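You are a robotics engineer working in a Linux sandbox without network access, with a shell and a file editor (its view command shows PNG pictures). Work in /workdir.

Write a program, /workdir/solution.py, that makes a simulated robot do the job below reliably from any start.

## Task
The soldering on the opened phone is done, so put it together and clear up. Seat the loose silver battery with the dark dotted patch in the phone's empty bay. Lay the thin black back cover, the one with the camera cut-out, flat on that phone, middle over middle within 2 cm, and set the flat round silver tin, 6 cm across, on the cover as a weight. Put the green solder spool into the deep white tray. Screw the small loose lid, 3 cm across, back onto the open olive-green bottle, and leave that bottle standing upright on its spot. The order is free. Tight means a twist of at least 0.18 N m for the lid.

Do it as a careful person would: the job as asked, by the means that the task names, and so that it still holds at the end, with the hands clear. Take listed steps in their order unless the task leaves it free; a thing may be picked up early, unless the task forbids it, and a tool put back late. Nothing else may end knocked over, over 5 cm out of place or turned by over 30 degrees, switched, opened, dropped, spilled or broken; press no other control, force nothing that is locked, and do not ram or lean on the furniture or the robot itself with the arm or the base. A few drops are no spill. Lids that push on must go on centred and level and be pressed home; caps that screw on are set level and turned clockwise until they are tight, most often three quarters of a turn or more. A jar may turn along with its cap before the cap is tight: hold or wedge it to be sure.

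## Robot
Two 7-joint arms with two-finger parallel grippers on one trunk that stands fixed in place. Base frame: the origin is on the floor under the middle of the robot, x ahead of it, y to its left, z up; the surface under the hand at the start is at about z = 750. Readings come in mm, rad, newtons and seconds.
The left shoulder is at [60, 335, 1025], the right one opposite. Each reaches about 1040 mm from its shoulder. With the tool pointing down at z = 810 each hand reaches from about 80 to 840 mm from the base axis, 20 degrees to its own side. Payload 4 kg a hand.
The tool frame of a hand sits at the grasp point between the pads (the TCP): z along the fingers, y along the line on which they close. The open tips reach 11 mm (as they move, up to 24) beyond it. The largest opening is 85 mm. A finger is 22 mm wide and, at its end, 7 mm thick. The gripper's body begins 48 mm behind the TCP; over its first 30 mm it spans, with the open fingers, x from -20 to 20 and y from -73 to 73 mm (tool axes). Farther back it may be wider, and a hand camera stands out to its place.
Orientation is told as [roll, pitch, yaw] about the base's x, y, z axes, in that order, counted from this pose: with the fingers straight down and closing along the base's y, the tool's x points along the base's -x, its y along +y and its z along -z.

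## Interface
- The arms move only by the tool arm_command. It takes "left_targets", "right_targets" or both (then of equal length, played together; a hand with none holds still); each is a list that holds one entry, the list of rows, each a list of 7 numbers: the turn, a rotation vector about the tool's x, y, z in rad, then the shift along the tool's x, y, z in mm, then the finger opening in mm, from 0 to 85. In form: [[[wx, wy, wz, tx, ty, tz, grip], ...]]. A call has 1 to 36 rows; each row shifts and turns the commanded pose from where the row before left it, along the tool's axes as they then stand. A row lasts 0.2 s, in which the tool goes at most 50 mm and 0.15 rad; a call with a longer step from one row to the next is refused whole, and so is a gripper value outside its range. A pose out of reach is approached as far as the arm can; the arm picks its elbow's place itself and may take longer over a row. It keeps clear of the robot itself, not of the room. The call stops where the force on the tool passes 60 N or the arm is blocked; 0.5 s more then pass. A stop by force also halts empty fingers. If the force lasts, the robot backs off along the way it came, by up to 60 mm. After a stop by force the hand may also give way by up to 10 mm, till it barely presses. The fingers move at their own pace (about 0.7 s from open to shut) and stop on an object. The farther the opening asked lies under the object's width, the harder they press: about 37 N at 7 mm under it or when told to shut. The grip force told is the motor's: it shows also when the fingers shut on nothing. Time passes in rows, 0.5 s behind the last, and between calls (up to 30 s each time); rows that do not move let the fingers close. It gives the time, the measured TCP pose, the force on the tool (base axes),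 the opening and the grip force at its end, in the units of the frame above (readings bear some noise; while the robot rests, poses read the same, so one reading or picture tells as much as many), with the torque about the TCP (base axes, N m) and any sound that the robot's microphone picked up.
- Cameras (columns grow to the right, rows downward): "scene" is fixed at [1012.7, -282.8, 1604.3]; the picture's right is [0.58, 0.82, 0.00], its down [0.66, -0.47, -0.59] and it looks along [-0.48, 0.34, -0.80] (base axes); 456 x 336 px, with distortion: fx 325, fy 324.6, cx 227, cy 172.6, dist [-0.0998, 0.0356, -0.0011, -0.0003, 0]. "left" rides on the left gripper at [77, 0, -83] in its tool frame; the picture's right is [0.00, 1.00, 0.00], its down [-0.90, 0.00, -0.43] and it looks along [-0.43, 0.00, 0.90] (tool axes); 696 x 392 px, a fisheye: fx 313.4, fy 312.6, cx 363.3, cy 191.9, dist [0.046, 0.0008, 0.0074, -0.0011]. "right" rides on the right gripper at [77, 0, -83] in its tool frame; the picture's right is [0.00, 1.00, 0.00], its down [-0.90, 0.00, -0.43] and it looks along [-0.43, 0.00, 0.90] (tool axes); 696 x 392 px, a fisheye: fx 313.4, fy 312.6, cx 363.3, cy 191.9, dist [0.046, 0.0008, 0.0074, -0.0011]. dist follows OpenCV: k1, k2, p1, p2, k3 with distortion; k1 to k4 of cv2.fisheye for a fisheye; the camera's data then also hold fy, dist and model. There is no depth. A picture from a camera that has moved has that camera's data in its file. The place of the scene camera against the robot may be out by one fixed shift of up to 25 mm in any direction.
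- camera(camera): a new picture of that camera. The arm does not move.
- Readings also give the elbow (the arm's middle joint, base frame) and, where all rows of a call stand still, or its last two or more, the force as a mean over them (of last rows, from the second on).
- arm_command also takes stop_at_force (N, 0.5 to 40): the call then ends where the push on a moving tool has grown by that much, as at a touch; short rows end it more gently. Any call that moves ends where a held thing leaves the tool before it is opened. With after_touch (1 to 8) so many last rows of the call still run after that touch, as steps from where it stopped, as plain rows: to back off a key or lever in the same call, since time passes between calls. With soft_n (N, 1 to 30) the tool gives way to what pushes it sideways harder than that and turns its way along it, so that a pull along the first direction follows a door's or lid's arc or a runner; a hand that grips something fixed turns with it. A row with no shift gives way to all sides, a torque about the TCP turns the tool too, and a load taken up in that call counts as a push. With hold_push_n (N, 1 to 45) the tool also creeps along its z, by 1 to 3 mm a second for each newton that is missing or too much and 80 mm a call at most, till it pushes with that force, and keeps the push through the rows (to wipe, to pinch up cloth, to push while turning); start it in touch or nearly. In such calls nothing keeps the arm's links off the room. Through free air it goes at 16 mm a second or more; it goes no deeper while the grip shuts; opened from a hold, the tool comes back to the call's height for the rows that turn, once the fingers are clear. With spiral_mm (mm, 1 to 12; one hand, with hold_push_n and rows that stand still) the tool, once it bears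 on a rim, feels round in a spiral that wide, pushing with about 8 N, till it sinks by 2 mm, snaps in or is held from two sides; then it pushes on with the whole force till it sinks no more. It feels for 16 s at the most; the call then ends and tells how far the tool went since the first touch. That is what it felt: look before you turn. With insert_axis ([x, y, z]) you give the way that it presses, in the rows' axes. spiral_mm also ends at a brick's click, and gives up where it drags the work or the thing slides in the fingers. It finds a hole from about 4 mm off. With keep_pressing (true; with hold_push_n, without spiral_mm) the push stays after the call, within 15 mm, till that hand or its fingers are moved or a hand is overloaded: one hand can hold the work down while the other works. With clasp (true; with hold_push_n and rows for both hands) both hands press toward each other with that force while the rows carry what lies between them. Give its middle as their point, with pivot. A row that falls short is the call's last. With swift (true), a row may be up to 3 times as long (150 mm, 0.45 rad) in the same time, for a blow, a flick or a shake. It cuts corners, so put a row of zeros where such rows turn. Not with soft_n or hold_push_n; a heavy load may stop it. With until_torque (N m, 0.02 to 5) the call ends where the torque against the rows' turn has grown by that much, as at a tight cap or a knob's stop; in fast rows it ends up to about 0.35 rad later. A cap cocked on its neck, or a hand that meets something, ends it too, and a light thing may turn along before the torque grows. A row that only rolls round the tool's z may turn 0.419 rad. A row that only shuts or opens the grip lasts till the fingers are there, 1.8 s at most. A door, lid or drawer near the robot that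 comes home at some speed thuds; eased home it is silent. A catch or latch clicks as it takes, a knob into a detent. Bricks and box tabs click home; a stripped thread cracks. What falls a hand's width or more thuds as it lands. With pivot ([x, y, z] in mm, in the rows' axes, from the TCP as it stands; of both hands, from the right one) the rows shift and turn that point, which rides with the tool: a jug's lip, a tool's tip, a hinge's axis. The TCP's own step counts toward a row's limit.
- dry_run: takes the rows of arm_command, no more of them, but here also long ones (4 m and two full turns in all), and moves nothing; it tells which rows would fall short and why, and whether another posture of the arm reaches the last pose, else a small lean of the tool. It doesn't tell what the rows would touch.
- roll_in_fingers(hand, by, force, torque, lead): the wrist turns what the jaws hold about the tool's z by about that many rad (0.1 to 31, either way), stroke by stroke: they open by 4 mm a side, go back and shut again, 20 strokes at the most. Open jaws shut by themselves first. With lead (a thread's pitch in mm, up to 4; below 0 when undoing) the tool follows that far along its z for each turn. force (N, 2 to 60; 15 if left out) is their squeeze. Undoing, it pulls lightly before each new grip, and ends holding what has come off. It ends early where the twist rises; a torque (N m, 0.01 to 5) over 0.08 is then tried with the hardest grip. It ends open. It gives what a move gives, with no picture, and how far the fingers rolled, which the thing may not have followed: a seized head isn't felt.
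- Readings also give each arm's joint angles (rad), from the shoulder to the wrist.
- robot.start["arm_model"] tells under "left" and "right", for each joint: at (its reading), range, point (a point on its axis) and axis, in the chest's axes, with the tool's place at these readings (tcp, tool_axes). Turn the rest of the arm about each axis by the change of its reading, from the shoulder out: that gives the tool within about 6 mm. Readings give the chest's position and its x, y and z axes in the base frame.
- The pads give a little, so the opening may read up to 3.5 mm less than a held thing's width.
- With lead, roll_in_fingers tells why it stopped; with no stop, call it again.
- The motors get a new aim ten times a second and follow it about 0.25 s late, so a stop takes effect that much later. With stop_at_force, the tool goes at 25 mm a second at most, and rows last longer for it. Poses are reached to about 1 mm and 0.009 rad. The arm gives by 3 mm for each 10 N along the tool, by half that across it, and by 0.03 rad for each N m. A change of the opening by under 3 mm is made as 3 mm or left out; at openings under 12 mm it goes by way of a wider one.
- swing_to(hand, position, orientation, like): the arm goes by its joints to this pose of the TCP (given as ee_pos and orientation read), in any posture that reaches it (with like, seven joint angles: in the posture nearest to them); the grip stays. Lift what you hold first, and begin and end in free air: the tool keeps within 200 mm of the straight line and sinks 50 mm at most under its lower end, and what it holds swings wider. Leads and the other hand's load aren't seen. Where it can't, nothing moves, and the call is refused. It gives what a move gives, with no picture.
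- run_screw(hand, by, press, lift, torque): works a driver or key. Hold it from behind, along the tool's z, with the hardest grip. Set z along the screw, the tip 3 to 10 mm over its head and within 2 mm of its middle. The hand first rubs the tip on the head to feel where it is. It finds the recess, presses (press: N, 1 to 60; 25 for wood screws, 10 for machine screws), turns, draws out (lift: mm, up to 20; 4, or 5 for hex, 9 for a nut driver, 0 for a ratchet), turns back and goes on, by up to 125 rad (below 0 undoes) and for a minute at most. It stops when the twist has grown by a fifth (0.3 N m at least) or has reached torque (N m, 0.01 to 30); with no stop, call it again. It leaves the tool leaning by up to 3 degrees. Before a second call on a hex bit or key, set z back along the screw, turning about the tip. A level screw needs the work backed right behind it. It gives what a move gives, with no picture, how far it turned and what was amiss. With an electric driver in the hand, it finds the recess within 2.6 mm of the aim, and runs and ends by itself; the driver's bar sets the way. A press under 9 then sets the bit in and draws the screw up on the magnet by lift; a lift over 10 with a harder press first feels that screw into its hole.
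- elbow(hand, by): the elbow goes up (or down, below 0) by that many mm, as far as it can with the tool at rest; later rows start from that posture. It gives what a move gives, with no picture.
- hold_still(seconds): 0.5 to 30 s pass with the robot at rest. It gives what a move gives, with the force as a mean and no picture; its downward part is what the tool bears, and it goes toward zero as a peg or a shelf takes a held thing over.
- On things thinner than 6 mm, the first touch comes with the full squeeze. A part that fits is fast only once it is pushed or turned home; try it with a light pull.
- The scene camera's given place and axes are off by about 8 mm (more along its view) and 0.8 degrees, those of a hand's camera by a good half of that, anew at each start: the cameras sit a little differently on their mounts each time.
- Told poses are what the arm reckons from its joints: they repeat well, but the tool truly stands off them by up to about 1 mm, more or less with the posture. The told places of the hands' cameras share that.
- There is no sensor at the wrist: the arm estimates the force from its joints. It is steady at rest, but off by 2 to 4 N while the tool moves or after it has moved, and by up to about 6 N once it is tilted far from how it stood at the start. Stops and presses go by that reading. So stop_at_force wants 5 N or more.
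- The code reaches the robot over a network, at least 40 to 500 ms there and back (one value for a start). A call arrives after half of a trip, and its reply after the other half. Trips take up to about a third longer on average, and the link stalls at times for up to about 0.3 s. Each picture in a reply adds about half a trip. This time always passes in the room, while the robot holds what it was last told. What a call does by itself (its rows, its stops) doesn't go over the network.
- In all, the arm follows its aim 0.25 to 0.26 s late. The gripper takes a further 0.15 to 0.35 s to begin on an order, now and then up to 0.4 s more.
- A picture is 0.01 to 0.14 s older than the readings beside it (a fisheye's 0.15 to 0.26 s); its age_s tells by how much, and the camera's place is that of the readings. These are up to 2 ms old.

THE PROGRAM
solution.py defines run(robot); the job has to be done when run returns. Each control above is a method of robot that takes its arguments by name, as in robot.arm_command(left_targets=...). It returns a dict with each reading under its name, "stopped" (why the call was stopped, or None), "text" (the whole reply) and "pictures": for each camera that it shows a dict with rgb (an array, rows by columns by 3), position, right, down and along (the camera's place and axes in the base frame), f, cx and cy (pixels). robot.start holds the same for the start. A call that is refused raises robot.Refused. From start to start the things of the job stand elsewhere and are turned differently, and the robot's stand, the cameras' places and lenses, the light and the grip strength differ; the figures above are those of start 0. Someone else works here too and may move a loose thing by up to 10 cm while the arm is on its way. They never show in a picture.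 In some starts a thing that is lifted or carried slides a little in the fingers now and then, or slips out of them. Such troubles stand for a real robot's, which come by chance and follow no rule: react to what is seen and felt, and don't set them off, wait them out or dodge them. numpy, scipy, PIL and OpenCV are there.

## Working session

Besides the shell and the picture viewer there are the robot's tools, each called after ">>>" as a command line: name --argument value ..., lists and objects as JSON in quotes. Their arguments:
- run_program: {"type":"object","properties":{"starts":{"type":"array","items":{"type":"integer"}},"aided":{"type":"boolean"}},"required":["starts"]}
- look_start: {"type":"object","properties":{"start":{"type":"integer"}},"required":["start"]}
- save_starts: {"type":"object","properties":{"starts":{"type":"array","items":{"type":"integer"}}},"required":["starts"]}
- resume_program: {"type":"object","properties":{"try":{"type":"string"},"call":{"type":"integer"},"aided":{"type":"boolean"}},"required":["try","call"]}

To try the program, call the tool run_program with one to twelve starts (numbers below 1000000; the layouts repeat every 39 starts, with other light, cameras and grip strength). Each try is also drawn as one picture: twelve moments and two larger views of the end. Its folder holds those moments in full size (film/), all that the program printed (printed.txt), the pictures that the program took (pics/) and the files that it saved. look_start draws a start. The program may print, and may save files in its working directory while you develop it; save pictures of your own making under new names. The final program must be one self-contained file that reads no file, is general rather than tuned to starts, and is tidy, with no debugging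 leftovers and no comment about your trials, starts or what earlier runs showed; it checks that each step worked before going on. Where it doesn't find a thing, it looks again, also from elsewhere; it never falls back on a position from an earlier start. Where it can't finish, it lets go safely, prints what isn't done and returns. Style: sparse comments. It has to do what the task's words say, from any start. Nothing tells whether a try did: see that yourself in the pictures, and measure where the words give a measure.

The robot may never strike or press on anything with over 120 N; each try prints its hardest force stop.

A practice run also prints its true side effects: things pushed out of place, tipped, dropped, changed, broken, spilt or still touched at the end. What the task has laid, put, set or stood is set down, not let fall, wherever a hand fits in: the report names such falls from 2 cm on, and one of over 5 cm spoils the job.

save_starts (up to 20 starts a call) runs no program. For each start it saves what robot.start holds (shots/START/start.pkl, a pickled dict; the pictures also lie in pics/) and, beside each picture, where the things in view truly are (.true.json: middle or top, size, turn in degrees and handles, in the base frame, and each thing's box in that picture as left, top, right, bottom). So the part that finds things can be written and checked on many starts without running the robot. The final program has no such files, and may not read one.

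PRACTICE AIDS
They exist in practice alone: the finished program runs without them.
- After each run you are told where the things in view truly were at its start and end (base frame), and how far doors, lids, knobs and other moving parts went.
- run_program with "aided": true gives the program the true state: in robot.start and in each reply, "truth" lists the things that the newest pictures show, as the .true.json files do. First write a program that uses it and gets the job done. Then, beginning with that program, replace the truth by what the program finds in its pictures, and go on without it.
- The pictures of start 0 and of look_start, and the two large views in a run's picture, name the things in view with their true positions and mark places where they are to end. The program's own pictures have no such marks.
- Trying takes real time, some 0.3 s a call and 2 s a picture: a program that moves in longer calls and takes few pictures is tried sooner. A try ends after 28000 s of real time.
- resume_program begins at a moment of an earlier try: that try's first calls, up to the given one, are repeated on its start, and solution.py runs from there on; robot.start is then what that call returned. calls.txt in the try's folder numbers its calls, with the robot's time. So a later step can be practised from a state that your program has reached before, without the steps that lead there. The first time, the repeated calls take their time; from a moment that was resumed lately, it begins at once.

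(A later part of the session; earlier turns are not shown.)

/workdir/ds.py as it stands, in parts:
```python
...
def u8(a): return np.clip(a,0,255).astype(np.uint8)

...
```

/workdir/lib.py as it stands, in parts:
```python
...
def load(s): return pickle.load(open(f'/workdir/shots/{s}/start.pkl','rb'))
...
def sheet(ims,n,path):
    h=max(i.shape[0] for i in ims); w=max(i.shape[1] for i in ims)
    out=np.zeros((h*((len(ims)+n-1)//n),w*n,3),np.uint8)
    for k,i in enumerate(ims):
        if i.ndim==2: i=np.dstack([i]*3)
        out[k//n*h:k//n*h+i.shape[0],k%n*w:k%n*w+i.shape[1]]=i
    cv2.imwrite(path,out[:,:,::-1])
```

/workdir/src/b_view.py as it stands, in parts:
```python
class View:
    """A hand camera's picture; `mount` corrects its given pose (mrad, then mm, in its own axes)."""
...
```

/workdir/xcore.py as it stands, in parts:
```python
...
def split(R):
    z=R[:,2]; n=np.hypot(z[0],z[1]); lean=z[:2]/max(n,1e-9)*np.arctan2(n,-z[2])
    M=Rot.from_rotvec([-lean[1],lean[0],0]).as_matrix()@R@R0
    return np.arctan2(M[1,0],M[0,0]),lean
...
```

>>> run_program --starts '[0,17,21]' --aided true

```text
start 0: the program ran to its end; ended at 678 s after 365 calls; force stops 0; side effects: flux bottle was pushed out of place; picture: runs/017_start0/film.png
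truly, at the start (base frame, mm): phone battery middle [564.0, 221.0, 754.0], turned -90.0 degrees; phone battery bay top [374.0, -55.0, 755.0], turned -90.0 degrees; back cover middle [500.0, 53.0, 765.0], turned -85.0 degrees; opened phone middle [374.0, -37.0, 756.0], turned -90.0 degrees; alcohol pad tin middle [870.0, 209.0, 757.0], turned -20.0 degrees; solder spool middle [480.0, 192.0, 765.0], turned -114.0 degrees; white tray top [679.0, -183.0, 753.0], turned -90.0 degrees; flux bottle middle [701.0, -1.0, 791.0], turned -90.0 degrees; lamp head middle [421.0, -280.0, 1115.0], turned to -0.0 degrees (shut 0.0, open 50.0); crumpled tissue middle [504.0, -122.0, 763.0]; opening pick middle [451.0, -104.0, 753.0], turned -123.0 degrees; gooseneck lamp middle [461.0, -331.0, 947.0], turned -90.0 degrees; silicone repair mat middle [457.0, -77.0, 753.0], turned -90.0 degrees; tweezers middle [420.0, -178.0, 755.0], turned -130.0 degrees; tweezers leg middle [428.0, -175.0, 755.0], turned to -0.0 degrees (shut 0.0, open 4.0); precision screwdriver middle [409.0, -183.0, 762.0], turned 15.0 degrees
truly, at the end (base frame, mm): phone battery bay top [376.0, -55.0, 755.0], turned -90.0 degrees; back cover middle [376.0, -37.0, 762.0], turned -90.0 degrees; opened phone middle [376.0, -37.0, 756.0], turned -90.0 degrees; alcohol pad tin middle [374.0, -34.0, 770.0], turned -60.0 degrees; solder spool middle [676.0, -183.0, 767.0], turned -65.0 degrees; white tray top [679.0, -183.0, 753.0], turned -90.0 degrees; flux bottle middle [662.0, 207.0, 791.0], turned 86.0 degrees; board holder middle [566.0, 74.0, 764.0], turned -89.0 degrees; phone case middle [462.0, 56.0, 758.0], turned -85.0 degrees; sim card holder middle [448.0, 65.0, 755.0], turned -85.0 degrees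; holder jaw middle [566.0, 33.0, 767.0], slid to -0.0 (shut 0.0, open 35.0); desolder wick reel middle [593.0, 50.0, 766.0], turned -79.0 degrees; sim card middle [568.0, -4.0, 753.0], turned -98.0 degrees; connector bracket middle [387.0, 192.0, 753.0], turned 25.0 degrees; rosin pot middle [579.0, -32.0, 758.0], turned -90.0 degrees; connector bracket middle [383.0, 204.0, 753.0], turned -140.0 degrees
truly, parts that move: lamp head turns from 0 (shut) to 50 (open) degrees: -0 at the start, -0 to -0 on the way, -0 at the end; tweezers leg turns from 0 (shut) to 4 (open) degrees: -0 at the start, -0 to -0 on the way, -0 at the end; secondary mouse button turns from 0 (shut) to 2 (open) degrees: -0 at the start, -0 to -0 on the way, -0 at the end; mouse wheel turns from 0 (shut) to 360 (open) degrees: -0 at the start, -0 to -0 on the way, -0 at the end; primary mouse button turns from 0 (shut) to 2 (open) degrees: -0 at the start, -0 to -0 on the way, -0 at the end; holder jaw slides from 0 (shut) to 35 (open) mm: -0 at the start, -0 to -0 on the way, -0 at the end; heating plate switch slides from 0 (shut) to 8 (open) mm: -0 at the start, -0 to -0 on the way, -0 at the end; fan switch slides from 0 (shut) to 6 (open) mm: -0 at the start, -0 to -0 on the way, -0 at the end
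tighten_lid: it found no way there; nothing moved
tighten_lid: it found no way there; nothing moved
tighten_lid: the lid is not on the bottle
tighten_lid: the bottle was not found
return_bottle: the bottle was not found
return_bottle: the bottle was not found
return_bottle: the bottle was not found
return_bottle: the bottle was not found
Not done: lid tight; bottle back on its spot
t 677.5

start 17: the program ran to its end; ended at 368 s after 201 calls; force stops 0; side effects: none; picture: runs/017_start17/film.png
truly, at the start (base frame, mm): phone battery middle [600.0, 230.0, 754.0], turned -90.0 degrees; phone battery bay top [424.0, -55.0, 755.0], turned -90.0 degrees; back cover middle [550.0, 53.0, 765.0], turned -85.0 degrees; opened phone middle [424.0, -37.0, 756.0], turned -90.0 degrees; alcohol pad tin middle [832.0, 8.0, 757.0], turned 75.0 degrees; solder spool middle [514.0, 210.0, 765.0], turned 172.0 degrees; white tray top [784.0, -178.0, 753.0], turned -108.0 degrees; flux bottle middle [744.0, 72.0, 791.0], turned 173.0 degrees; lamp head middle [471.0, -280.0, 1115.0], turned to -0.0 degrees (shut 0.0, open 50.0); gooseneck lamp middle [511.0, -331.0, 947.0], turned -90.0 degrees; fan rotor middle [543.0, -258.0, 782.0], turned to 0.0 degrees (shut 0.0, open 360.0); mouse wheel middle [454.0, 326.0, 777.0], turned to -0.0 degrees (shut 0.0, open 360.0); secondary mouse button middle [455.0, 309.0, 771.0], turned to -0.0 degrees (shut 0.0, open 2.0); lamp switch middle [534.0, -331.0, 800.0], slid to -0.0 (shut 0.0, open 6.0); primary mouse button middle [456.0, 343.0, 771.0], turned to -0.0 degrees (shut 0.0, open 2.0); small cooling fan middle [551.0, -257.0, 770.0], turned -91.0 degrees
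truly, at the end (base frame, mm): phone battery bay top [423.0, -55.0, 755.0], turned -90.0 degrees; back cover middle [422.0, -36.0, 762.0], turned -89.0 degrees; opened phone middle [422.0, -36.0, 756.0], turned -90.0 degrees; alcohol pad tin middle [421.0, -35.0, 770.0], turned 43.0 degrees; solder spool middle [785.0, -177.0, 767.0], turned -178.0 degrees; white tray top [784.0, -178.0, 753.0], turned -108.0 degrees; flux bottle middle [745.0, 72.0, 791.0], turned 166.0 degrees; lid middle [745.0, 72.0, 831.0], turned 154.0 degrees; desolder wick reel middle [643.0, 50.0, 766.0], turned -80.0 degrees; board holder middle [615.0, 74.0, 764.0], turned -90.0 degrees; sim card middle [618.0, -4.0, 753.0], turned -98.0 degrees; rosin pot middle [629.0, -32.0, 758.0], turned -90.0 degrees; cleaning sponge middle [800.0, 200.0, 761.0]; phone case middle [512.0, 56.0, 758.0], turned -85.0 degrees; sim card holder middle [498.0, 65.0, 755.0], turned -85.0 degrees; cap of the black glue tube middle [636.0, -109.0, 770.0], turned 26.0 degrees
truly, parts that move: lamp head turns from 0 (shut) to 50 (open) degrees: -0 at the start, -0 to -0 on the way, -0 at the end; fan rotor turns from 0 (shut) to 360 (open) degrees: 0 at the start, 0 to 0 on the way, 0 at the end; mouse wheel turns from 0 (shut) to 360 (open) degrees: -0 at the start, -0 to -0 on the way, -0 at the end; secondary mouse button turns from 0 (shut) to 2 (open) degrees: -0 at the start, -0 to -0 on the way, -0 at the end; lamp switch slides from 0 (shut) to 6 (open) mm: -0 at the start, -0 to -0 on the way, -0 at the end; primary mouse button turns from 0 (shut) to 2 (open) degrees: -0 at the start, -0 to -0 on the way, -0 at the end; holder jaw slides from 0 (shut) to 35 (open) mm: -0 at the start, -0 to -0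 on the way, -0 at the end; heating plate switch slides from 0 (shut) to 8 (open) mm: -0 at the start, -0 to -0 on the way, -0 at the end
fetch_bottle: the bottle does not stand where it was set
tighten_lid: it found no way there; nothing moved
tighten_lid: it found no way there; nothing moved
tighten_lid: it found no way there; nothing moved
All done.
t 368.2

start 21: the program ran to its end; ended at 322 s after 184 calls; force stops 0; side effects: none; picture: runs/017_start21/film.png
truly, at the start (base frame, mm): phone battery middle [660.0, 226.0, 754.0], turned -86.0 degrees; phone battery bay top [474.0, -55.0, 755.0], turned -90.0 degrees; back cover middle [600.0, 53.0, 765.0], turned -85.0 degrees; opened phone middle [474.0, -37.0, 756.0], turned -90.0 degrees; alcohol pad tin middle [893.0, -59.0, 757.0], turned -160.0 degrees; solder spool middle [582.0, 247.0, 765.0], turned -2.0 degrees; white tray top [779.0, -183.0, 753.0], turned -90.0 degrees; flux bottle middle [959.0, 107.0, 791.0], turned 71.0 degrees; lamp head middle [521.0, -280.0, 1115.0], turned to -0.0 degrees (shut 0.0, open 50.0); secondary mouse button middle [505.0, 309.0, 771.0], turned to -0.0 degrees (shut 0.0, open 2.0); primary mouse button middle [506.0, 343.0, 771.0], turned to -0.0 degrees (shut 0.0, open 2.0); computer mouse middle [476.0, 326.0, 771.0], turned -91.0 degrees; mouse pad middle [556.0, 265.0, 751.0], turned -90.0 degrees; job sheet middle [564.0, 340.0, 752.0], its own corners [[505.0, 405.0, 750.0], [485.0, 302.0, 752.0], [622.0, 274.0, 752.0], [643.0, 377.0, 752.0]], 100% lying open; gooseneck lamp middle [561.0, -331.0, 947.0], turned -90.0 degrees; precision screwdriver middle [509.0, -183.0, 762.0], turned 15.0 degrees
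truly, at the end (base frame, mm): phone battery bay top [475.0, -55.0, 755.0], turned -90.0 degrees; back cover middle [475.0, -37.0, 762.0], turned -90.0 degrees; opened phone middle [475.0, -37.0, 756.0], turned -90.0 degrees; alcohol pad tin middle [477.0, -37.0, 770.0], turned 173.0 degrees; solder spool middle [780.0, -182.0, 767.0], turned 41.0 degrees; white tray top [779.0, -183.0, 753.0], turned -90.0 degrees; flux bottle middle [959.0, 108.0, 791.0], turned -33.0 degrees; lid middle [959.0, 108.0, 832.0], turned 178.0 degrees; lid middle [1050.0, 100.0, 860.0], turned -90.0 degrees; cleaning sponge middle [850.0, 200.0, 761.0]; alcohol bottle middle [1050.0, 100.0, 806.0], turned -90.0 degrees; needle cap middle [1061.0, 247.0, 798.0], turned -90.0 degrees; needle bottle middle [1050.0, 230.0, 774.0], turned -90.0 degrees; small plastic cup middle [1050.0, 0.0, 770.0], turned -90.0 degrees; lamp head middle [521.0, -280.0, 1115.0], turned to -0.0 degrees (shut 0.0, open 50.0); desolder wick reel middle [693.0, 50.0, 766.0], turned -80.0 degrees
truly, parts that move: lamp head turns from 0 (shut) to 50 (open) degrees: -0 at the start, -0 to -0 on the way, -0 at the end; secondary mouse button turns from 0 (shut) to 2 (open) degrees: -0 at the start, -0 to -0 on the way, -0 at the end; primary mouse button turns from 0 (shut) to 2 (open) degrees: -0 at the start, -0 to -0 on the way, -0 at the end; mouse wheel turns from 0 (shut) to 360 (open) degrees: -0 at the start, -0 to -0 on the way, -0 at the end; tweezers leg turns from 0 (shut) to 4 (open) degrees: -0 at the start, -0 to -0 on the way, -0 at the end; holder jaw slides from 0 (shut) to 35 (open) mm: -0 at the start, -0 to -0 on the way, -0 at the end; heating plate switch slides from 0 (shut) to 8 (open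) mm: -0 at the start, -0 to -0 on the way, -0 at the end; fan rotor turns from 0 (shut) to 360 (open) degrees: 0 at the start, 0 to 0 on the way, 0 at the end
tighten_lid: it found no way there; nothing moved
tighten_lid: it found no way there; nothing moved
tighten_lid: it found no way there; nothing moved
tighten_lid: it found no way there; nothing moved
Not done: lid tight
t 322.1
```

```bash
cd /workdir; cut -c1-190 runs/017_start17/trace.txt | grep -v "go<fly\|  pic" | sed -n 1,175p
```

```text
===== prepare
1 t1 r go<prepare<_run_code [553.2, -162.9, 1040.9] F [-1.5, 0.2, 0.4] g 29.9 q   
2 t9 r swing<park_right<prepare [729.3, -189.9, 1240.0] F [-0.7, 4.5, 0.0] g 29.9 q [0.2, 0.2, -0.0, 1.5, 0.0, 0.3, 0.0]  
3 t15 l swing<prepare<_run_code [534.4, 240.5, 998.7] F [0.8, -1.0, 1.4] g 85.3 q [0.0, 0.6, -0.1, 1.2, -0.1, 1.5, 2.4]  
     LOC bottle 6 0.92 [745.7  71.2] 0.0 z833.0 err [ 1.7 -0.8] 0.0 ztrue [750.0, 833.0] tilt 0 
     LOC tray 6 0.93 [ 783.8 -176.4] 72.6 z782.0 err [-0.2  1.6] -179.4 ztrue None tilt None 
     LOC spool 6 0.98 [514.3 211.1] 0.0 z778.0 err [0.3 1.1] 0.0 ztrue [752.0, 778.0] tilt 0 
     LOC phone 6 0.94 [423.8 -35.8] -89.7 z759.0 err [-0.2  1.2] 0.3 ztrue [752.0, 760.0] tilt 0 
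     LOC battery 6 0.97 [600.2 231. ] -90.0 z756.0 err [0.2 1. ] 0.0 ztrue [752.0, 756.0] tilt 0 
     LOC cover 6 0.89 [549.6  55.2] -85.2 z767.0 err [-0.4  2.2] -0.2 ztrue [763.0, 767.0] tilt 0 
     LOC tin 6 0.83 [829.9   9.4] 0.0 z764.0 err [-2.1  1.4] 0.0 ztrue [750.0, 765.0] tilt 0 
     LOC lid 6 0.96 [410.1 101.1] 0.0 z762.5 err [0.1 1.1] 0.0 ztrue [752.0, 763.0] tilt 0 
===== stow_spool
     LOC spool 1 0.99 [514.1 211.1] 0.0 z778.0 err [0.1 1.1] 0.0 ztrue [752.0, 778.0] tilt 0 
24 t58 l go<pick<stow_spool [513.9, 211.3, 806.8] F [-2.6, 0.9, 1.0] g 68.4 q   
25 t61 l touch<pick<stow_spool [513.7, 212.3, 771.8] F [-2.0, -0.2, 3.3] g 68.4 q  stopped in row 14 (left hand): the force on the tool changed by as muc 
26 t62 l go<pick<stow_spool [514.4, 210.2, 777.9] F [-2.5, 0.8, 0.1] g 68.4 q   
27 t64 l set_grip<pick<stow_spool [514.2, 210.0, 778.2] F [-2.7, 0.9, 0.8] g 49.1 q   
28 t65 l go<carry<stow_spool [514.1, 211.0, 819.8] F [-3.0, 1.4, 0.0] g 49.1 q   
29 t69 l go<carry<stow_spool [725.9, -137.4, 821.3] F [-2.2, 0.8, -0.3] g 49.1 q   
     LOC tray 1 0.97 [ 784.4 -176.2] 71.8 z782.0 err [0.4 1.8] 179.8 ztrue [750.0, 782.0] tilt 0 
31 t71 l go<carry<stow_spool [725.8, -136.7, 819.5] F [-2.3, 0.2, 0.2] g 49.1 q   
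32 t72 l go<carry<stow_spool [784.8, -176.1, 820.1] F [-2.7, 0.4, -0.2] g 49.1 q   
33 t74 l go<set_down<stow_spool [784.7, -176.3, 808.0] F [-3.4, 0.4, -1.1] g 49.1 q   
34 t77 l touch<set_down<stow_spool [785.0, -176.6, 780.3] F [-3.2, -0.1, 2.1] g 49.1 q  stopped in row 14 (left hand): the force on the tool changed by as muc 
35 t79 l set_grip<set_down<stow_spool [785.0, -176.6, 780.2] F [-3.4, 0.0, 1.6] g 58.5 q   
36 t80 l go<draw_back<set_down [747.9, -150.2, 833.5] F [-1.5, 0.0, 1.1] g 58.5 q   
37 t82 l go<draw_back<set_down [747.4, -150.1, 833.5] F [-1.7, 0.4, 0.8] g 68.4 q   
     LOC spool 1 0.98 [ 785.3 -175.7] 0.0 z779.0 err [0.3 1.3] 0.0 ztrue [754.0, 780.0] tilt 0 
===== seat_battery
     LOC phone 1 0.98 [424.  -35.4] -89.8 z759.0 err [0.  1.6] 0.2 ztrue [752.0, 760.0] tilt 0 
     LOC phone 1 0.98 [424.  -35.4] -89.7 z759.0 err [0.  1.6] 0.3 ztrue [752.0, 760.0] tilt 0 
     LOC battery 1 0.98 [600.2 230.8] -90.0 z756.0 err [0.2 0.8] 0.0 ztrue [752.0, 756.0] tilt 0 
47 t98 l go<pick<lay_on_phone [600.2, 230.9, 778.0] F [1.7, -0.2, 1.3] g 75.1 q   
48 t101 l touch<pick<lay_on_phone [600.4, 230.8, 766.5] F [0.4, 0.0, 2.0] g 75.1 q  stopped in row 9 (left hand): the force on the tool changed by as much 
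49 t102 l go<pick<lay_on_phone [600.3, 230.8, 769.1] F [1.0, 0.0, 0.4] g 75.1 q   
50 t104 l set_grip<pick<lay_on_phone [600.2, 230.9, 769.9] F [2.9, -0.8, 2.7] g 64.7 q   
51 t105 l go<carry<lay_on_phone [600.2, 231.1, 810.6] F [0.8, 0.3, -1.4] g 64.7 q   
52 t108 l go<carry<lay_on_phone [424.0, -54.0, 812.1] F [0.3, 0.4, -0.1] g 64.7 q   
     LOC battery 1 0.94 [424.6 -54.4] -89.4 z799.0 err [0.6 0.6] 0.6 ztrue [793.0, 799.0] tilt 0 
54 t110 l go<set_down<lay_on_phone [423.1, -53.1, 806.4] F [-0.4, 0.9, 1.2] g 64.7 q   
55 t113 l touch<set_down<lay_on_phone [423.7, -54.3, 777.6] F [1.4, 0.1, 3.0] g 64.7 q  stopped in row 13 (left hand): the force on the tool changed by as muc 
56 t114 l set_grip<set_down<lay_on_phone [423.7, -54.3, 777.5] F [1.4, 0.1, 2.3] g 73.6 q   
57 t115 l go<draw_back<set_down [423.8, -54.2, 848.2] F [0.7, 1.8, -0.1] g 73.6 q   
58 t117 l go<draw_back<set_down [423.8, -54.3, 847.7] F [0.6, 1.8, 0.1] g 73.6 q   
     LOC phone 1 0.98 [424. -35.] -89.7 z759.0 err [0. 2.] 0.3 ztrue [752.0, 760.0] tilt 0 
     LOC battery 1 0.99 [424.1 -53.7] -90.4 z759.0 err [0.1 1.3] -0.4 ztrue [755.0, 759.0] tilt 0 
60 t119 l go<press_battery<seat_battery [424.4, -53.6, 797.2] F [-0.5, 0.4, 1.4] g 20.0 q   
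61 t121 l touch<press_battery<seat_battery [424.3, -53.3, 783.0] F [0.3, 0.8, 1.5] g 20.0 q  stopped in row 10 (left hand): the force on the tool changed by as muc 
62 t126 l press_battery<seat_battery<_run_code [424.3, -54.5, 782.9] F [-0.9, 1.5, 7.1] g 20.3 q   
63 t127 l go<press_battery<seat_battery [423.8, -52.7, 794.6] F [0.7, 0.4, -0.5] g 20.0 q   
64 t129 l touch<press_battery<seat_battery [424.1, -54.4, 783.1] F [-0.1, -0.2, 2.6] g 20.0 q  stopped in row 7 (left hand): the force on the tool changed by as much 
65 t131 l go<draw_back<press_battery [424.3, -54.1, 853.4] F [-0.7, 0.4, 0.5] g 20.0 q   
66 t133 l go<draw_back<press_battery [424.2, -54.3, 853.3] F [-0.5, 0.4, 0.7] g 85.3 q   
     LOC phone 1 0.97 [424.2 -35.8] -89.7 z759.0 err [0.2 1.2] 0.3 ztrue [752.0, 760.0] tilt 0 
     LOC battery 1 0.99 [424.1 -54.5] -90.0 z759.0 err [0.1 1.5] 0.0 ztrue [755.0, 759.0] tilt 0 
===== lay_cover
     LOC cover 1 0.86 [550.6  53.6] -85.0 z767.0 err [0.6 0.6] 0.0 ztrue [763.0, 767.0] tilt 0 
72 t145 l go<pick<lay_on_phone [551.2, 54.0, 785.6] F [0.6, -1.0, 1.6] g 85.3 q   
73 t148 l touch<pick<lay_on_phone [551.6, 53.3, 772.2] F [0.5, -1.0, 3.5] g 85.5 q  stopped in row 12 (left hand): the force on the tool changed by as muc 
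74 t149 l go<pick<lay_on_phone [549.7, 53.8, 774.7] F [1.2, -0.9, 0.2] g 85.3 q   
75 t150 l set_grip<pick<lay_on_phone [551.4, 54.1, 777.4] F [0.2, -0.6, 4.0] g 74.4 q   
76 t151 l go<carry<lay_on_phone [549.7, 53.7, 803.6] F [0.0, -1.4, -0.1] g 74.4 q   
77 t153 l go<carry<lay_on_phone [424.4, -35.8, 804.3] F [1.6, 0.8, 1.7] g 74.4 q   
     LOC cover 1 0.75 [426.6 -35.8] -90.1 z796.6 err [1.6 0.2] -0.1 ztrue [790.0, 795.0] tilt 0 LOW
79 t155 l go<set_down<lay_on_phone [421.6, -36.1, 800.9] F [2.5, 0.0, 1.6] g 74.4 q   
80 t157 l touch<set_down<lay_on_phone [422.7, -36.0, 774.9] F [1.0, 0.7, 2.2] g 74.4 q  stopped in row 11 (left hand): the force on the tool changed by as muc 
81 t158 l go<touch<set_down [422.7, -36.0, 779.0] F [1.4, -0.3, 0.3] g 74.4 q   
82 t160 l touch<set_down<lay_on_phone [421.9, -35.7, 775.7] F [1.4, 0.3, 2.9] g 74.4 q  stopped in row 3 (left hand): the force on the tool changed by as much 
83 t161 l set_grip<set_down<lay_on_phone [421.8, -35.7, 775.3] F [1.7, -0.6, 2.1] g 82.4 q   
84 t162 l go<draw_back<set_down [421.3, -35.9, 845.9] F [0.6, 1.6, -0.1] g 82.4 q   
85 t164 l go<draw_back<set_down [421.6, -35.9, 844.9] F [0.7, 1.7, -0.2] g 82.4 q   
     LOC cover 1 0.94 [421.6 -35.8] -88.9 z763.0 err [-0.4  0.2] 0.1 ztrue [760.0, 764.0] tilt 0 
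===== weigh_cover
     LOC tin 1 0.92 [833.4   8.9] 0.0 z764.0 err [1.4 0.9] 0.0 ztrue [750.0, 765.0] tilt 0 
91 t172 l go<pick<weigh_cover [834.3, 8.4, 789.1] F [-2.8, -0.1, 1.6] g 78.5 q   
92 t175 l touch<pick<weigh_cover [832.8, 9.4, 767.3] F [-3.1, 0.6, 4.3] g 78.5 q  stopped in row 12 (left hand): the force on the tool changed by as muc 
93 t176 l go<pick<weigh_cover [833.1, 9.4, 772.7] F [-2.4, 0.4, 1.3] g 78.5 q   
94 t178 l set_grip<pick<weigh_cover [833.0, 8.9, 773.2] F [-2.3, 0.6, 1.5] g 60.1 q   
95 t179 l go<carry<weigh_cover [833.4, 9.1, 816.0] F [-3.0, -0.4, -0.6] g 60.1 q   
96 t183 l go<carry<weigh_cover [421.9, -37.8, 816.7] F [-1.3, 0.0, 0.5] g 60.1 q   
97 t184 l go<set_down<weigh_cover [421.4, -35.9, 815.1] F [-1.5, -0.2, 1.1] g 60.1 q   
98 t187 l touch<set_down<weigh_cover [421.6, -35.6, 785.6] F [-1.1, -0.2, 2.9] g 60.1 q  stopped in row 14 (left hand): the force on the tool changed by as muc 
99 t189 l set_grip<set_down<weigh_cover [421.6, -35.6, 785.6] F [-0.8, -0.4, 2.8] g 68.9 q   
100 t190 l go<draw_back<set_down [398.3, -11.6, 846.6] F [-1.8, 0.3, 1.1] g 68.9 q   
101 t191 l go<draw_back<set_down [398.5, -12.1, 847.7] F [-1.9, 0.6, 2.1] g 78.8 q   
     LOC tin 1 0.95 [420.4 -34.7] 0.0 z777.0 err [-0.6  0.3] 0.0 ztrue [762.0, 777.0] tilt 0 
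===== fetch_bottle
     LOC bottle 1 0.98 [743.4  73.1] 0.0 z833.0 err [-0.6  1.1] 0.0 ztrue [750.0, 833.0] tilt 0 
113 t208 l go<pick<move_bottle [744.3, 73.5, 791.2] F [-4.0, 0.4, 2.0] g 85.3 q   
114 t209 l set_grip<pick<move_bottle [744.1, 73.2, 791.1] F [-3.7, 0.1, 2.2] g 49.9 q   
115 t210 l go<carry<move_bottle [744.1, 73.8, 831.4] F [-3.8, 0.2, -0.7] g 49.9 q   
116 t213 l go<carry<move_bottle [702.1, 231.9, 830.7] F [-4.0, -1.0, -0.5] g 49.9 q   
117 t214 l go<set_down<move_bottle [701.9, 232.3, 822.7] F [-4.0, -1.7, 0.0] g 49.9 q   
118 t217 l touch<set_down<move_bottle [703.0, 231.4, 791.3] F [-5.1, 0.0, 0.2] g 49.9 q  stopped in row 15 (left hand): the force on the tool changed by as muc 
119 t218 l set_grip<set_down<move_bottle [702.2, 232.2, 791.2] F [-4.4, -0.2, -0.1] g 59.3 q   
120 t220 l go<draw_back<set_down [649.4, 239.8, 836.5] F [-3.1, 1.0, 1.7] g 59.3 q   
121 t221 l go<draw_back<set_down [649.4, 239.8, 836.2] F [-3.4, 1.1, 1.8] g 85.3 q   
     LOC bottle 1 0.46 [704.2 231.8] 0.0 z834.0 err [1.2 0.8] 0.0 ztrue [750.0, 833.0] tilt 0 LOW
!!!!! let_go the bottle does not stand where it was set
123 t222 l set_grip<let_go<let_go [649.4, 239.8, 836.2] F [-3.4, 1.0, 1.8] g 85.3 q   
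124 t224 l go<draw_back<let_go [596.2, 248.4, 881.8] F [-3.3, -0.3, 1.5] g 85.3 q   
125 t225 l go<draw_back<let_go [596.5, 248.5, 881.3] F [-3.2, -0.3, 1.4] g 85.3 q   
     LOC bottle 1 0.94 [702.8 230.5] 0.0 z834.0 err [-0.2 -0.5] 0.0 ztrue [750.0, 833.0] tilt 0 
     LOC bottle 1 0.94 [702.8 230.5] 0.0 z834.0 err [-0.2 -0.5] 0.0 ztrue [750.0, 833.0] tilt 0 
===== start_lid
     LOC bottle 1 0.94 [702.8 230.5] 0.0 z834.0 err [-0.2 -0.5] 0.0 ztrue [750.0, 833.0] tilt 0 
     LOC lid 1 0.99 [410.2 101.1] 0.0 z762.5 err [0.2 1.1] 0.0 ztrue [752.0, 763.0] tilt 0 
137 t240 l go<pick<start_lid [410.7, 100.3, 790.7] F [0.5, -0.8, 0.0] g 47.3 q   
138 t243 l touch<pick<start_lid [410.2, 101.7, 775.6] F [1.0, -0.3, 2.0] g 47.3 q  stopped in row 9 (left hand): the force on the tool changed by as much 
139 t244 l go<pick<start_lid [409.5, 101.0, 779.8] F [1.1, -0.7, -0.1] g 47.3 q   
140 t245 l set_grip<pick<start_lid [409.9, 101.2, 779.5] F [1.1, 0.2, 0.8] g 31.2 q   
141 t247 l go<carry<start_lid [410.4, 101.2, 876.3] F [0.0, 0.6, -0.5] g 31.2 q   
142 t253 l go<carry<start_lid [722.3, 213.9, 877.5] F [0.7, 0.2, -0.3] g 31.2 q   
     LOC lid 1 0.66 [725.3 214.4] 0.0 z860.2 err [314.3 113.4] 0.0 ztrue [850.0, 861.0] tilt 1 LOW
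     LOC bottle 1 0.91 [704.5 231.2] 0.0 z834.0 err [1.5 0.2] 0.0 ztrue [750.0, 833.0] tilt 0 
144 t255 l go<start_lid<_run_code [700.1, 230.2, 877.5] F [0.8, -0.8, 1.4] g 31.2 q   
145 t258 l touch<start_lid<_run_code [701.8, 230.2, 859.9] F [0.0, -0.1, 0.4] g 31.2 q  stopped in row 12 (left hand): the force on the tool changed by as muc 
146 t265 l start_lid<_run_code<_run_module_as_main [703.6, 230.6, 852.6] F [-1.0, 0.4, 18.1] g 31.2 q   
147 t267 l set_grip<start_lid<_run_code [703.8, 230.6, 852.6] F [0.6, -0.4, 0.7] g 50.4 q   
148 t268 l go<start_lid<_run_code [700.8, 230.6, 864.0] F [1.7, 0.2, -1.1] g 50.4 q   
149 t269 l go<draw_back<start_lid [701.0, 229.6, 934.0] F [2.3, -0.9, -0.8] g 50.4 q   
150 t270 l go<draw_back<start_lid [701.2, 229.9, 934.7] F [1.9, -0.5, -0.4] g 50.4 q   
     LOC bottle 1 0.88 [704.9 230.2] 0.0 z838.0 err [0.9 0.2] 0.0 ztrue [750.0, 833.0] tilt 0 
===== tighten_lid
     LOC bottle 1 0.90 [704.8 230.9] 0.0 z838.0 err [0.8 0.9] 0.0 ztrue [750.0, 833.0] tilt 0 
!!!!! let_go it found no way there; nothing moved
155 t279 l set_grip<let_go<let_go [687.0, 189.5, 887.7] F [-0.5, -0.3, 0.4] g 60.3 q   
156 t280 l go<draw_back<let_go [686.8, 189.8, 958.2] F [-0.1, -1.1, 0.0] g 60.3 q   
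157 t281 l go<draw_back<let_go [687.0, 189.8, 958.1] F [-0.1, -0.2, 1.0] g 85.3 q   
     LOC bottle 1 0.91 [704.9 231.2] 0.0 z838.0 err [0.9 1.2] 0.0 ztrue [750.0, 833.0] tilt 0 
!!!!! let_go it found no way there; nothing moved
160 t284 l set_grip<let_go<let_go [686.6, 189.3, 887.8] F [1.3, 0.2, 0.0] g 60.3 q   
161 t286 l go<draw_back<let_go [687.5, 189.2, 957.3] F [0.7, 0.5, 0.1] g 60.3 q   
162 t287 l go<draw_back<let_go [687.5, 189.1, 957.8] F [0.6, -0.2, 0.2] g 85.3 q   
     LOC bottle 1 0.92 [704.7 231.4] 0.0 z838.0 err [0.7 1.4] 0.0 ztrue [750.0, 833.0] tilt 0 
!!!!! let_go it found no way there; nothing moved
165 t290 l set_grip<let_go<let_go [686.2, 189.4, 888.8] F [0.3, 0.0, 0.5] g 60.3 q   
166 t292 l go<draw_back<let_go [685.9, 190.2, 958.5] F [0.5, -0.2, -0.3] g 60.3 q   
167 t293 l go<draw_back<let_go [686.1, 190.2, 958.7] F [0.1, -0.4, 0.4] g 85.3 q   
     LOC bottle 1 0.91 [704.7 231. ] 0.0 z838.0 err [0.7 1. ] 0.0 ztrue [750.0, 833.0] tilt 0 
170 t298 r swing<steady_bottle<tighten_lid [627.8, 164.1, 957.7] F [-0.9, 3.5, -1.6] g 29.9 q [0.7, 0.8, -0.0, 1.8, -0.0, -0.7, 0.0]  
171 t300 r go<steady_bottle<tighten_lid [649.9, 182.4, 819.2] F [-1.5, 2.6, -0.2] g 85.3 q   
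172 t302 r go<steady_bottle<tighten_lid [699.3, 226.4, 797.0] F [-3.9, 0.2, -1.2] g 85.3 q   
173 t304 r set_grip<steady_bottle<tighten_lid [699.9, 225.9, 796.6] F [-3.4, -0.2, -1.2] g 50.4 q   
     LOC bottle 1 0.92 [705.3 231.6] 0.0 z838.0 err [1.3 1.6] 0.0 ztrue [750.0, 833.0] tilt 0 
175 t305 l go<tighten_lid<_run_code [703.4, 229.1, 870.5] F [-0.7, -0.3, 1.0] g 50.4 q   
176 t307 l go<tighten_lid<_run_code [706.2, 231.3, 853.7] F [0.2, 0.0, 1.9] g 50.4 q   
177 t321 l tighten_lid<_run_code<_run_module_as_main [705.8, 231.5, 854.3] F [0.2, 0.4, 0.3] g 46.3 q [0.2, 1.0, 0.2, 0.9, -0.2, 1.3, -1.0] the twist at the wrist rose to the torque asked fo
178 t334 l tighten_lid<_run_code<_run_module_as_main [706.0, 231.1, 854.4] F [1.4, 0.4, 0.9] g 47.3 q [0.2, 1.0, 0.2, 0.9, -0.2, 1.3, -0.9] the twist at the wrist rose to the torque asked fo
179 t335 l set_grip<tighten_lid<_run_code [706.0, 231.1, 854.4] F [1.6, 0.4, 0.9] g 50.4 q   
180 t336 l go<draw_back<tighten_lid [706.2, 231.6, 923.9] F [0.9, 1.1, 1.0] g 50.4 q   
181 t338 l go<draw_back<tighten_lid [706.1, 231.8, 924.4] F [0.8, 0.7, 0.5] g 50.4 q   
182 t339 r set_grip<release_bottle<tighten_lid [700.0, 226.8, 797.1] F [-0.4, 1.9, -1.3] g 85.3 q   
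183 t342 r go<release_bottle<tighten_lid [646.7, 179.3, 949.9] F [-1.3, 3.7, -0.4] g 85.3 q   
184 t345 r swing<park_right<release_bottle [729.8, -189.9, 1240.5] F [-0.2, 2.7, -1.0] g 85.3 q [0.2, 0.2, -0.0, 1.5, 0.0, 0.3, 0.0]  
===== return_bottle
     LOC bottle 1 0.87 [703.5 232.6] 0.0 z838.0 err [-0.5  2.6] 0.0 ztrue [750.0, 833.0] tilt 0 
188 t354 l go<pick<move_bottle [703.5, 232.6, 793.6] F [-4.9, 0.2, 0.1] g 85.3 q   
189 t355 l set_grip<pick<move_bottle [703.3, 232.4, 793.7] F [-5.0, -0.1, 0.2] g 51.2 q   
190 t356 l go<carry<move_bottle [703.3, 232.5, 830.9] F [-3.2, -0.3, -2.6] g 51.2 q   
191 t359 l go<carry<move_bottle [743.2, 72.9, 831.1] F [-4.0, -0.4, -0.3] g 51.2 q   
192 t360 l go<set_down<move_bottle [743.2, 73.4, 822.3] F [-5.0, 1.2, -1.2] g 51.2 q   
193 t363 l touch<set_down<move_bottle [744.4, 72.6, 793.8] F [-3.0, 0.9, 1.2] g 51.2 q  stopped in row 13 (left hand): the force on the tool changed by as muc 
194 t364 l set_grip<set_down<move_bottle [743.7, 73.4, 793.9] F [-1.9, 0.3, 0.9] g 60.3 q   
195 t366 l go<draw_back<set_down [693.4, 92.7, 838.8] F [-3.4, 0.4, 1.0] g 60.3 q   
196 t367 l go<draw_back<set_down [693.6, 92.5, 838.5] F [-3.4, 0.3, 0.9] g 85.3 q   
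     LOC bottle 1 0.94 [746.5  72.7] 0.0 z836.0 err [1.5 0.7] 0.0 ztrue [750.0, 833.0] tilt 0 
198 t368 l go<_run_code<_run_module_as_main [693.5, 93.1, 925.4] F [-4.4, 0.4, -0.7] g 85.3 q   
```

```bash
cd /workdir; grep "LOC bottle\|LOC lid\|=====\|!!!" runs/017_start0/trace.txt | sed -n 10,40p | cut -c1-140; grep "LOC lid\|roll\|twist" runs/017_start21/trace.txt runs/017_start17/trace.txt| cut -c1-60,150-260
cat > pv.py <<'E'
import sys,pickle
from ds import *
def run_views(d):
    L=pickle.load(open(f'runs/{d}/log.pkl','rb')); m,w=pickle.load(open(f'runs/{d}/cal.pkl','rb')); rd={}; out={}
    for i,(n,k,r) in enumerate(L):
        rd={**rd,**{a:b for a,b in r.items() if a.startswith(('left_','right_'))}}
        if n=='camera' and k['camera']=='left':
            v=View(r['pictures']['left'],rd['left_finger_gap'],m,w); v.rd=rd; v.truth=r.get('truth',[]); out[i]=v
    return out
if __name__=='__main__':
    ims=[]
    for a in sys.argv[1:]:
        d,ids=a.split(':'); V=run_views(d)
        for i in ids.split(','): ims.append(u8(V[int(i)].image*200))
    sheet(ims,2,'v/a.png')
E
grep -n "  pic" runs/017_start0/trace.txt | tail -n +17 | head -16 | cut -d: -f2 | tr '\n' ' '
```

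```text
     LOC bottle 1 0.81 [660.8 211.2] 0.0 z834.0 err [ 1.8 -0.8] 0.0 ztrue [750.0, 833.0] tilt 0 
===== start_lid
     LOC bottle 1 0.90 [659.1 210.1] 0.0 z834.0 err [ 0.1 -1.9] 0.0 ztrue [750.0, 833.0] tilt 0 
     LOC lid 1 0.98 [360.5 100.3] 0.0 z762.5 err [0.5 0.3] 0.0 ztrue [752.0, 763.0] tilt 0 
     LOC lid 1 0.73 [681.2 193.9] 0.0 z858.9 err [ 4.2 -0.1] 0.0 ztrue [849.0, 860.0] tilt 0 LOW
     LOC bottle 1 0.89 [660.9 210.6] 0.0 z834.0 err [ 1.9 -1.4] 0.0 ztrue [750.0, 833.0] tilt 0 
     LOC bottle 1 0.90 [663.7 204.8] 0.0 z838.0 err [ 6.7 -7.2] 0.0 ztrue [750.0, 833.0] tilt 0 
===== tighten_lid
     LOC bottle 1 0.90 [660.7 207.8] 0.0 z838.0 err [ 3.7 -4.2] 0.0 ztrue [750.0, 833.0] tilt 0 
!!!!! let_go it found no way there; nothing moved
     LOC bottle 1 0.88 [660.8 208. ] 0.0 z838.0 err [ 3.8 -4. ] 0.0 ztrue [750.0, 833.0] tilt 0 
!!!!! let_go it found no way there; nothing moved
     LOC bottle 1 0.90 [661.1 207.8] 0.0 z838.0 err [ 4.1 -4.2] 0.0 ztrue [750.0, 833.0] tilt 0 
     LOC bottle 1 0.49 [648.  190.1] 0.0 z838.0 err [-13.  -16.9] 0.0 ztrue [750.0, 833.0] tilt 0 LOW
!!!!! let_go the lid is not on the bottle
     LOC bottle 1 0.18 [645.  193.7] 0.0 z838.0 err [-17.  -13.3] 0.0 ztrue [750.0, 833.0] tilt 0 LOW
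     LOC bottle 2 0.00 [609.8  89.3] 0.0 z836.0 err [ -52.2 -117.7] 0.0 ztrue [750.0, 833.0] tilt 0 LOW
     LOC bottle 2 0.00 [611.5  92.7] 0.0 z842.0 err [ -50.5 -114.3] 0.0 ztrue [750.0, 833.0] tilt 0 LOW
     LOC bottle 2 0.00 [610.8  92.9] 0.0 z849.0 err [ -51.2 -114.1] 0.0 ztrue [750.0, 833.0] tilt 0 LOW
     LOC bottle 6 0.00 [605.5 -53.4] 0.0 z836.0 err [ -56.5 -260.4] 0.0 ztrue [750.0, 833.0] tilt 0 LOW
     LOC bottle 6 0.00 [575.4  23. ] 0.0 z842.0 err [ -86.6 -184. ] 0.0 ztrue [750.0, 833.0] tilt 0 LOW
     LOC bottle 6 0.00 [573.7  21.5] 0.0 z849.0 err [ -88.3 -185.5] 0.0 ztrue [750.0, 833.0] tilt 0 LOW
     LOC bottle 6 0.00 [ 531.9 -224.3] 0.0 z836.0 err [-130.1 -431.3] 0.0 ztrue [750.0, 833.0] tilt 0 LOW
     LOC bottle 6 0.00 [ 535. -219.] 0.0 z842.0 err [-127. -426.] 0.0 ztrue [750.0, 833.0] tilt 0 LOW
     LOC bottle 6 0.00 [530.  393.7] 0.0 z849.0 err [-132.   186.7] 0.0 ztrue [750.0, 833.0] tilt 0 LOW
!!!!! let_go the bottle was not found
===== return_bottle
     LOC bottle 6 0.00 [612.5 -45.9] 0.0 z836.0 err [ -49.5 -252.9] 0.0 ztrue [750.0, 833.0] tilt 0 LOW
     LOC bottle 6 0.00 [614.5 -47.2] 0.0 z842.0 err [ -47.5 -254.2] 0.0 ztrue [750.0, 833.0] tilt 0 LOW
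     LOC bottle 6 0.00 [573.7  19.9] 0.0 z849.0 err [ -88.3 -187.1] 0.0 ztrue [750.0, 833.0] tilt 0 LOW
     LOC bottle 6 0.00 [ 531.3 -223.1] 0.0 z836.0 err [-130.7 -430.1] 0.0 ztrue [750.0, 833.0] tilt 0 LOW
runs/017_start21/trace.txt:     LOC lid 6 0.97 [459.4 100.7]
runs/017_start21/trace.txt:     LOC lid 1 0.97 [459.4 101.5]
runs/017_start21/trace.txt:     LOC lid 1 0.81 [539. 227.] 0
runs/017_start17/trace.txt:     LOC lid 6 0.96 [410.1 101.1]
runs/017_start17/trace.txt:     LOC lid 1 0.99 [410.2 101.1]
runs/017_start17/trace.txt:     LOC lid 1 0.66 [725.3 214.4]
runs/017_start17/trace.txt:177 t321 l tighten_lid<_run_code< -0.2, 1.3, -1.0] the twist at the wrist rose to the torque asked for 0.559
runs/017_start17/trace.txt:178 t334 l tighten_lid<_run_code< -0.2, 1.3, -0.9] the twist at the wrist rose to the torque asked for 0.035
86   pic ['lay_cover', '_run_code'] 90   pic ['visit', 'pick'] 102   pic ['weigh_cover', '_run_code'] 106   pic ['look_round', 'work_spot'] 109   pic ['look_round', 'work_spot'] 112   pic ['visit', 'pick'] 122   pic ['move_bottle', 'fetch_bottle'] 126   pic ['visit', 'over_bottle'] 130   pic ['visit', 'pick'] 137   pic ['start_lid', '_run_code'] 145   pic ['start_lid', '_run_code'] 148   pic ['visit', 'over_bottle'] 153   pic ['visit', 'over_bottle'] 158   pic ['visit', 'over_bottle'] 163   pic ['tighten_lid', '_run_code'] 171   pic ['visit', 'over_bottle'] 
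```

```bash
cd /workdir; python pv.py 017_start0:126,137,145,148,163,171 017_start17:122,143; sed -n '/^131 /,/^146 /p' runs/017_start0/trace.txt | cut -c1-130;  grep "LOC lid 1\|LOC bottle" runs/017_start21/trace.txt | cut -c1-130 | head -12
```

```text
131 t252 l go<pick<start_lid [359.7, 100.4, 791.6] F [2.1, 3.9, 0.9] g 47.2 q   
132 t255 l touch<pick<start_lid [360.8, 99.6, 775.4] F [1.4, 1.9, 1.7] g 47.2 q  stopped in row 9 (left hand): the force on the to
133 t256 l go<pick<start_lid [360.0, 100.3, 779.5] F [3.7, 2.9, 1.3] g 47.2 q   
134 t258 l set_grip<pick<start_lid [360.4, 100.8, 779.4] F [2.2, 2.3, 0.5] g 31.2 q   
135 t261 l go<carry<start_lid [360.4, 100.7, 875.6] F [2.6, 0.8, 0.3] g 31.2 q   
136 t267 l go<carry<start_lid [677.3, 193.4, 875.9] F [1.0, 2.0, 0.4] g 31.2 q   
137   pic ['start_lid', '_run_code']
     LOC lid 1 0.73 [681.2 193.9] 0.0 z858.9 err [ 4.2 -0.1] 0.0 ztrue [849.0, 860.0] tilt 0 LOW
     LOC bottle 1 0.89 [660.9 210.6] 0.0 z834.0 err [ 1.9 -1.4] 0.0 ztrue [750.0, 833.0] tilt 0 
138 t269 l go<start_lid<_run_code [656.1, 209.4, 875.5] F [1.5, 1.6, -0.1] g 31.2 q   
139 t272 l touch<start_lid<_run_code [657.0, 210.1, 859.3] F [1.3, 2.0, 0.9] g 31.2 q  stopped in row 10 (left hand): the force on
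140 t279 l start_lid<_run_code<_run_module_as_main [658.5, 208.0, 858.3] F [-1.8, 0.4, 16.4] g 31.2 q   
141 t281 l set_grip<start_lid<_run_code [658.8, 208.1, 857.7] F [0.9, 2.2, -0.5] g 49.9 q   
142 t282 l go<start_lid<_run_code [656.2, 210.5, 870.5] F [0.8, 2.2, -1.6] g 49.9 q   
143 t284 l go<draw_back<start_lid [656.5, 210.3, 941.3] F [2.4, 1.9, 1.0] g 49.9 q   
144 t285 l go<draw_back<start_lid [656.6, 210.2, 940.8] F [2.4, 1.7, 1.1] g 49.9 q   
145   pic ['start_lid', '_run_code']
     LOC bottle 1 0.90 [663.7 204.8] 0.0 z838.0 err [ 6.7 -7.2] 0.0 ztrue [750.0, 833.0] tilt 0 
===== tighten_lid
146 t292 l go<fly<visit [646.5, 162.6, 894.4] F [1.0, 3.8, 1.8] g 49.9 q   
     LOC bottle 6 0.91 [961.2 108.7] 0.0 z833.0 err [2.2 1.7] 0.0 ztrue [750.0, 833.0] tilt 0 
     LOC bottle 1 0.88 [959.7 107.4] 0.0 z833.0 err [0.7 0.4] 0.0 ztrue [750.0, 833.0] tilt 0 
     LOC bottle 1 0.95 [522.  241.8] 0.0 z834.0 err [ 0.  -0.2] 0.0 ztrue [752.0, 835.0] tilt 0 
     LOC bottle 1 0.95 [521.2 241. ] 0.0 z834.0 err [-0.8 -1. ] 0.0 ztrue [752.0, 835.0] tilt 0 
     LOC lid 1 0.97 [459.4 101.5] 0.0 z762.5 err [-0.6  1.5] 0.0 ztrue [752.0, 763.0] tilt 0 
     LOC lid 1 0.81 [539. 227.] 0.0 z857.9 err [1. 1.] 0.0 ztrue [848.0, 859.0] tilt 0 LOW
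     LOC bottle 1 0.92 [523.2 241.1] 0.0 z834.0 err [ 1.2 -0.9] 0.0 ztrue [752.0, 835.0] tilt 0 
     LOC bottle 1 0.79 [521.8 242.3] 0.0 z838.0 err [-0.2  1.3] 0.0 ztrue [752.0, 835.0] tilt 0 
     LOC bottle 1 0.92 [522.4 241.8] 0.0 z838.0 err [0.4 0.8] 0.0 ztrue [752.0, 835.0] tilt 0 
     LOC bottle 1 0.89 [522.4 241.6] 0.0 z838.0 err [0.4 0.6] 0.0 ztrue [752.0, 835.0] tilt 0 
     LOC bottle 1 0.91 [522.2 241.8] 0.0 z838.0 err [0.2 0.8] 0.0 ztrue [752.0, 835.0] tilt 0 
     LOC bottle 1 0.92 [522.2 241.6] 0.0 z838.0 err [0.2 0.6] 0.0 ztrue [752.0, 835.0] tilt 0 
```

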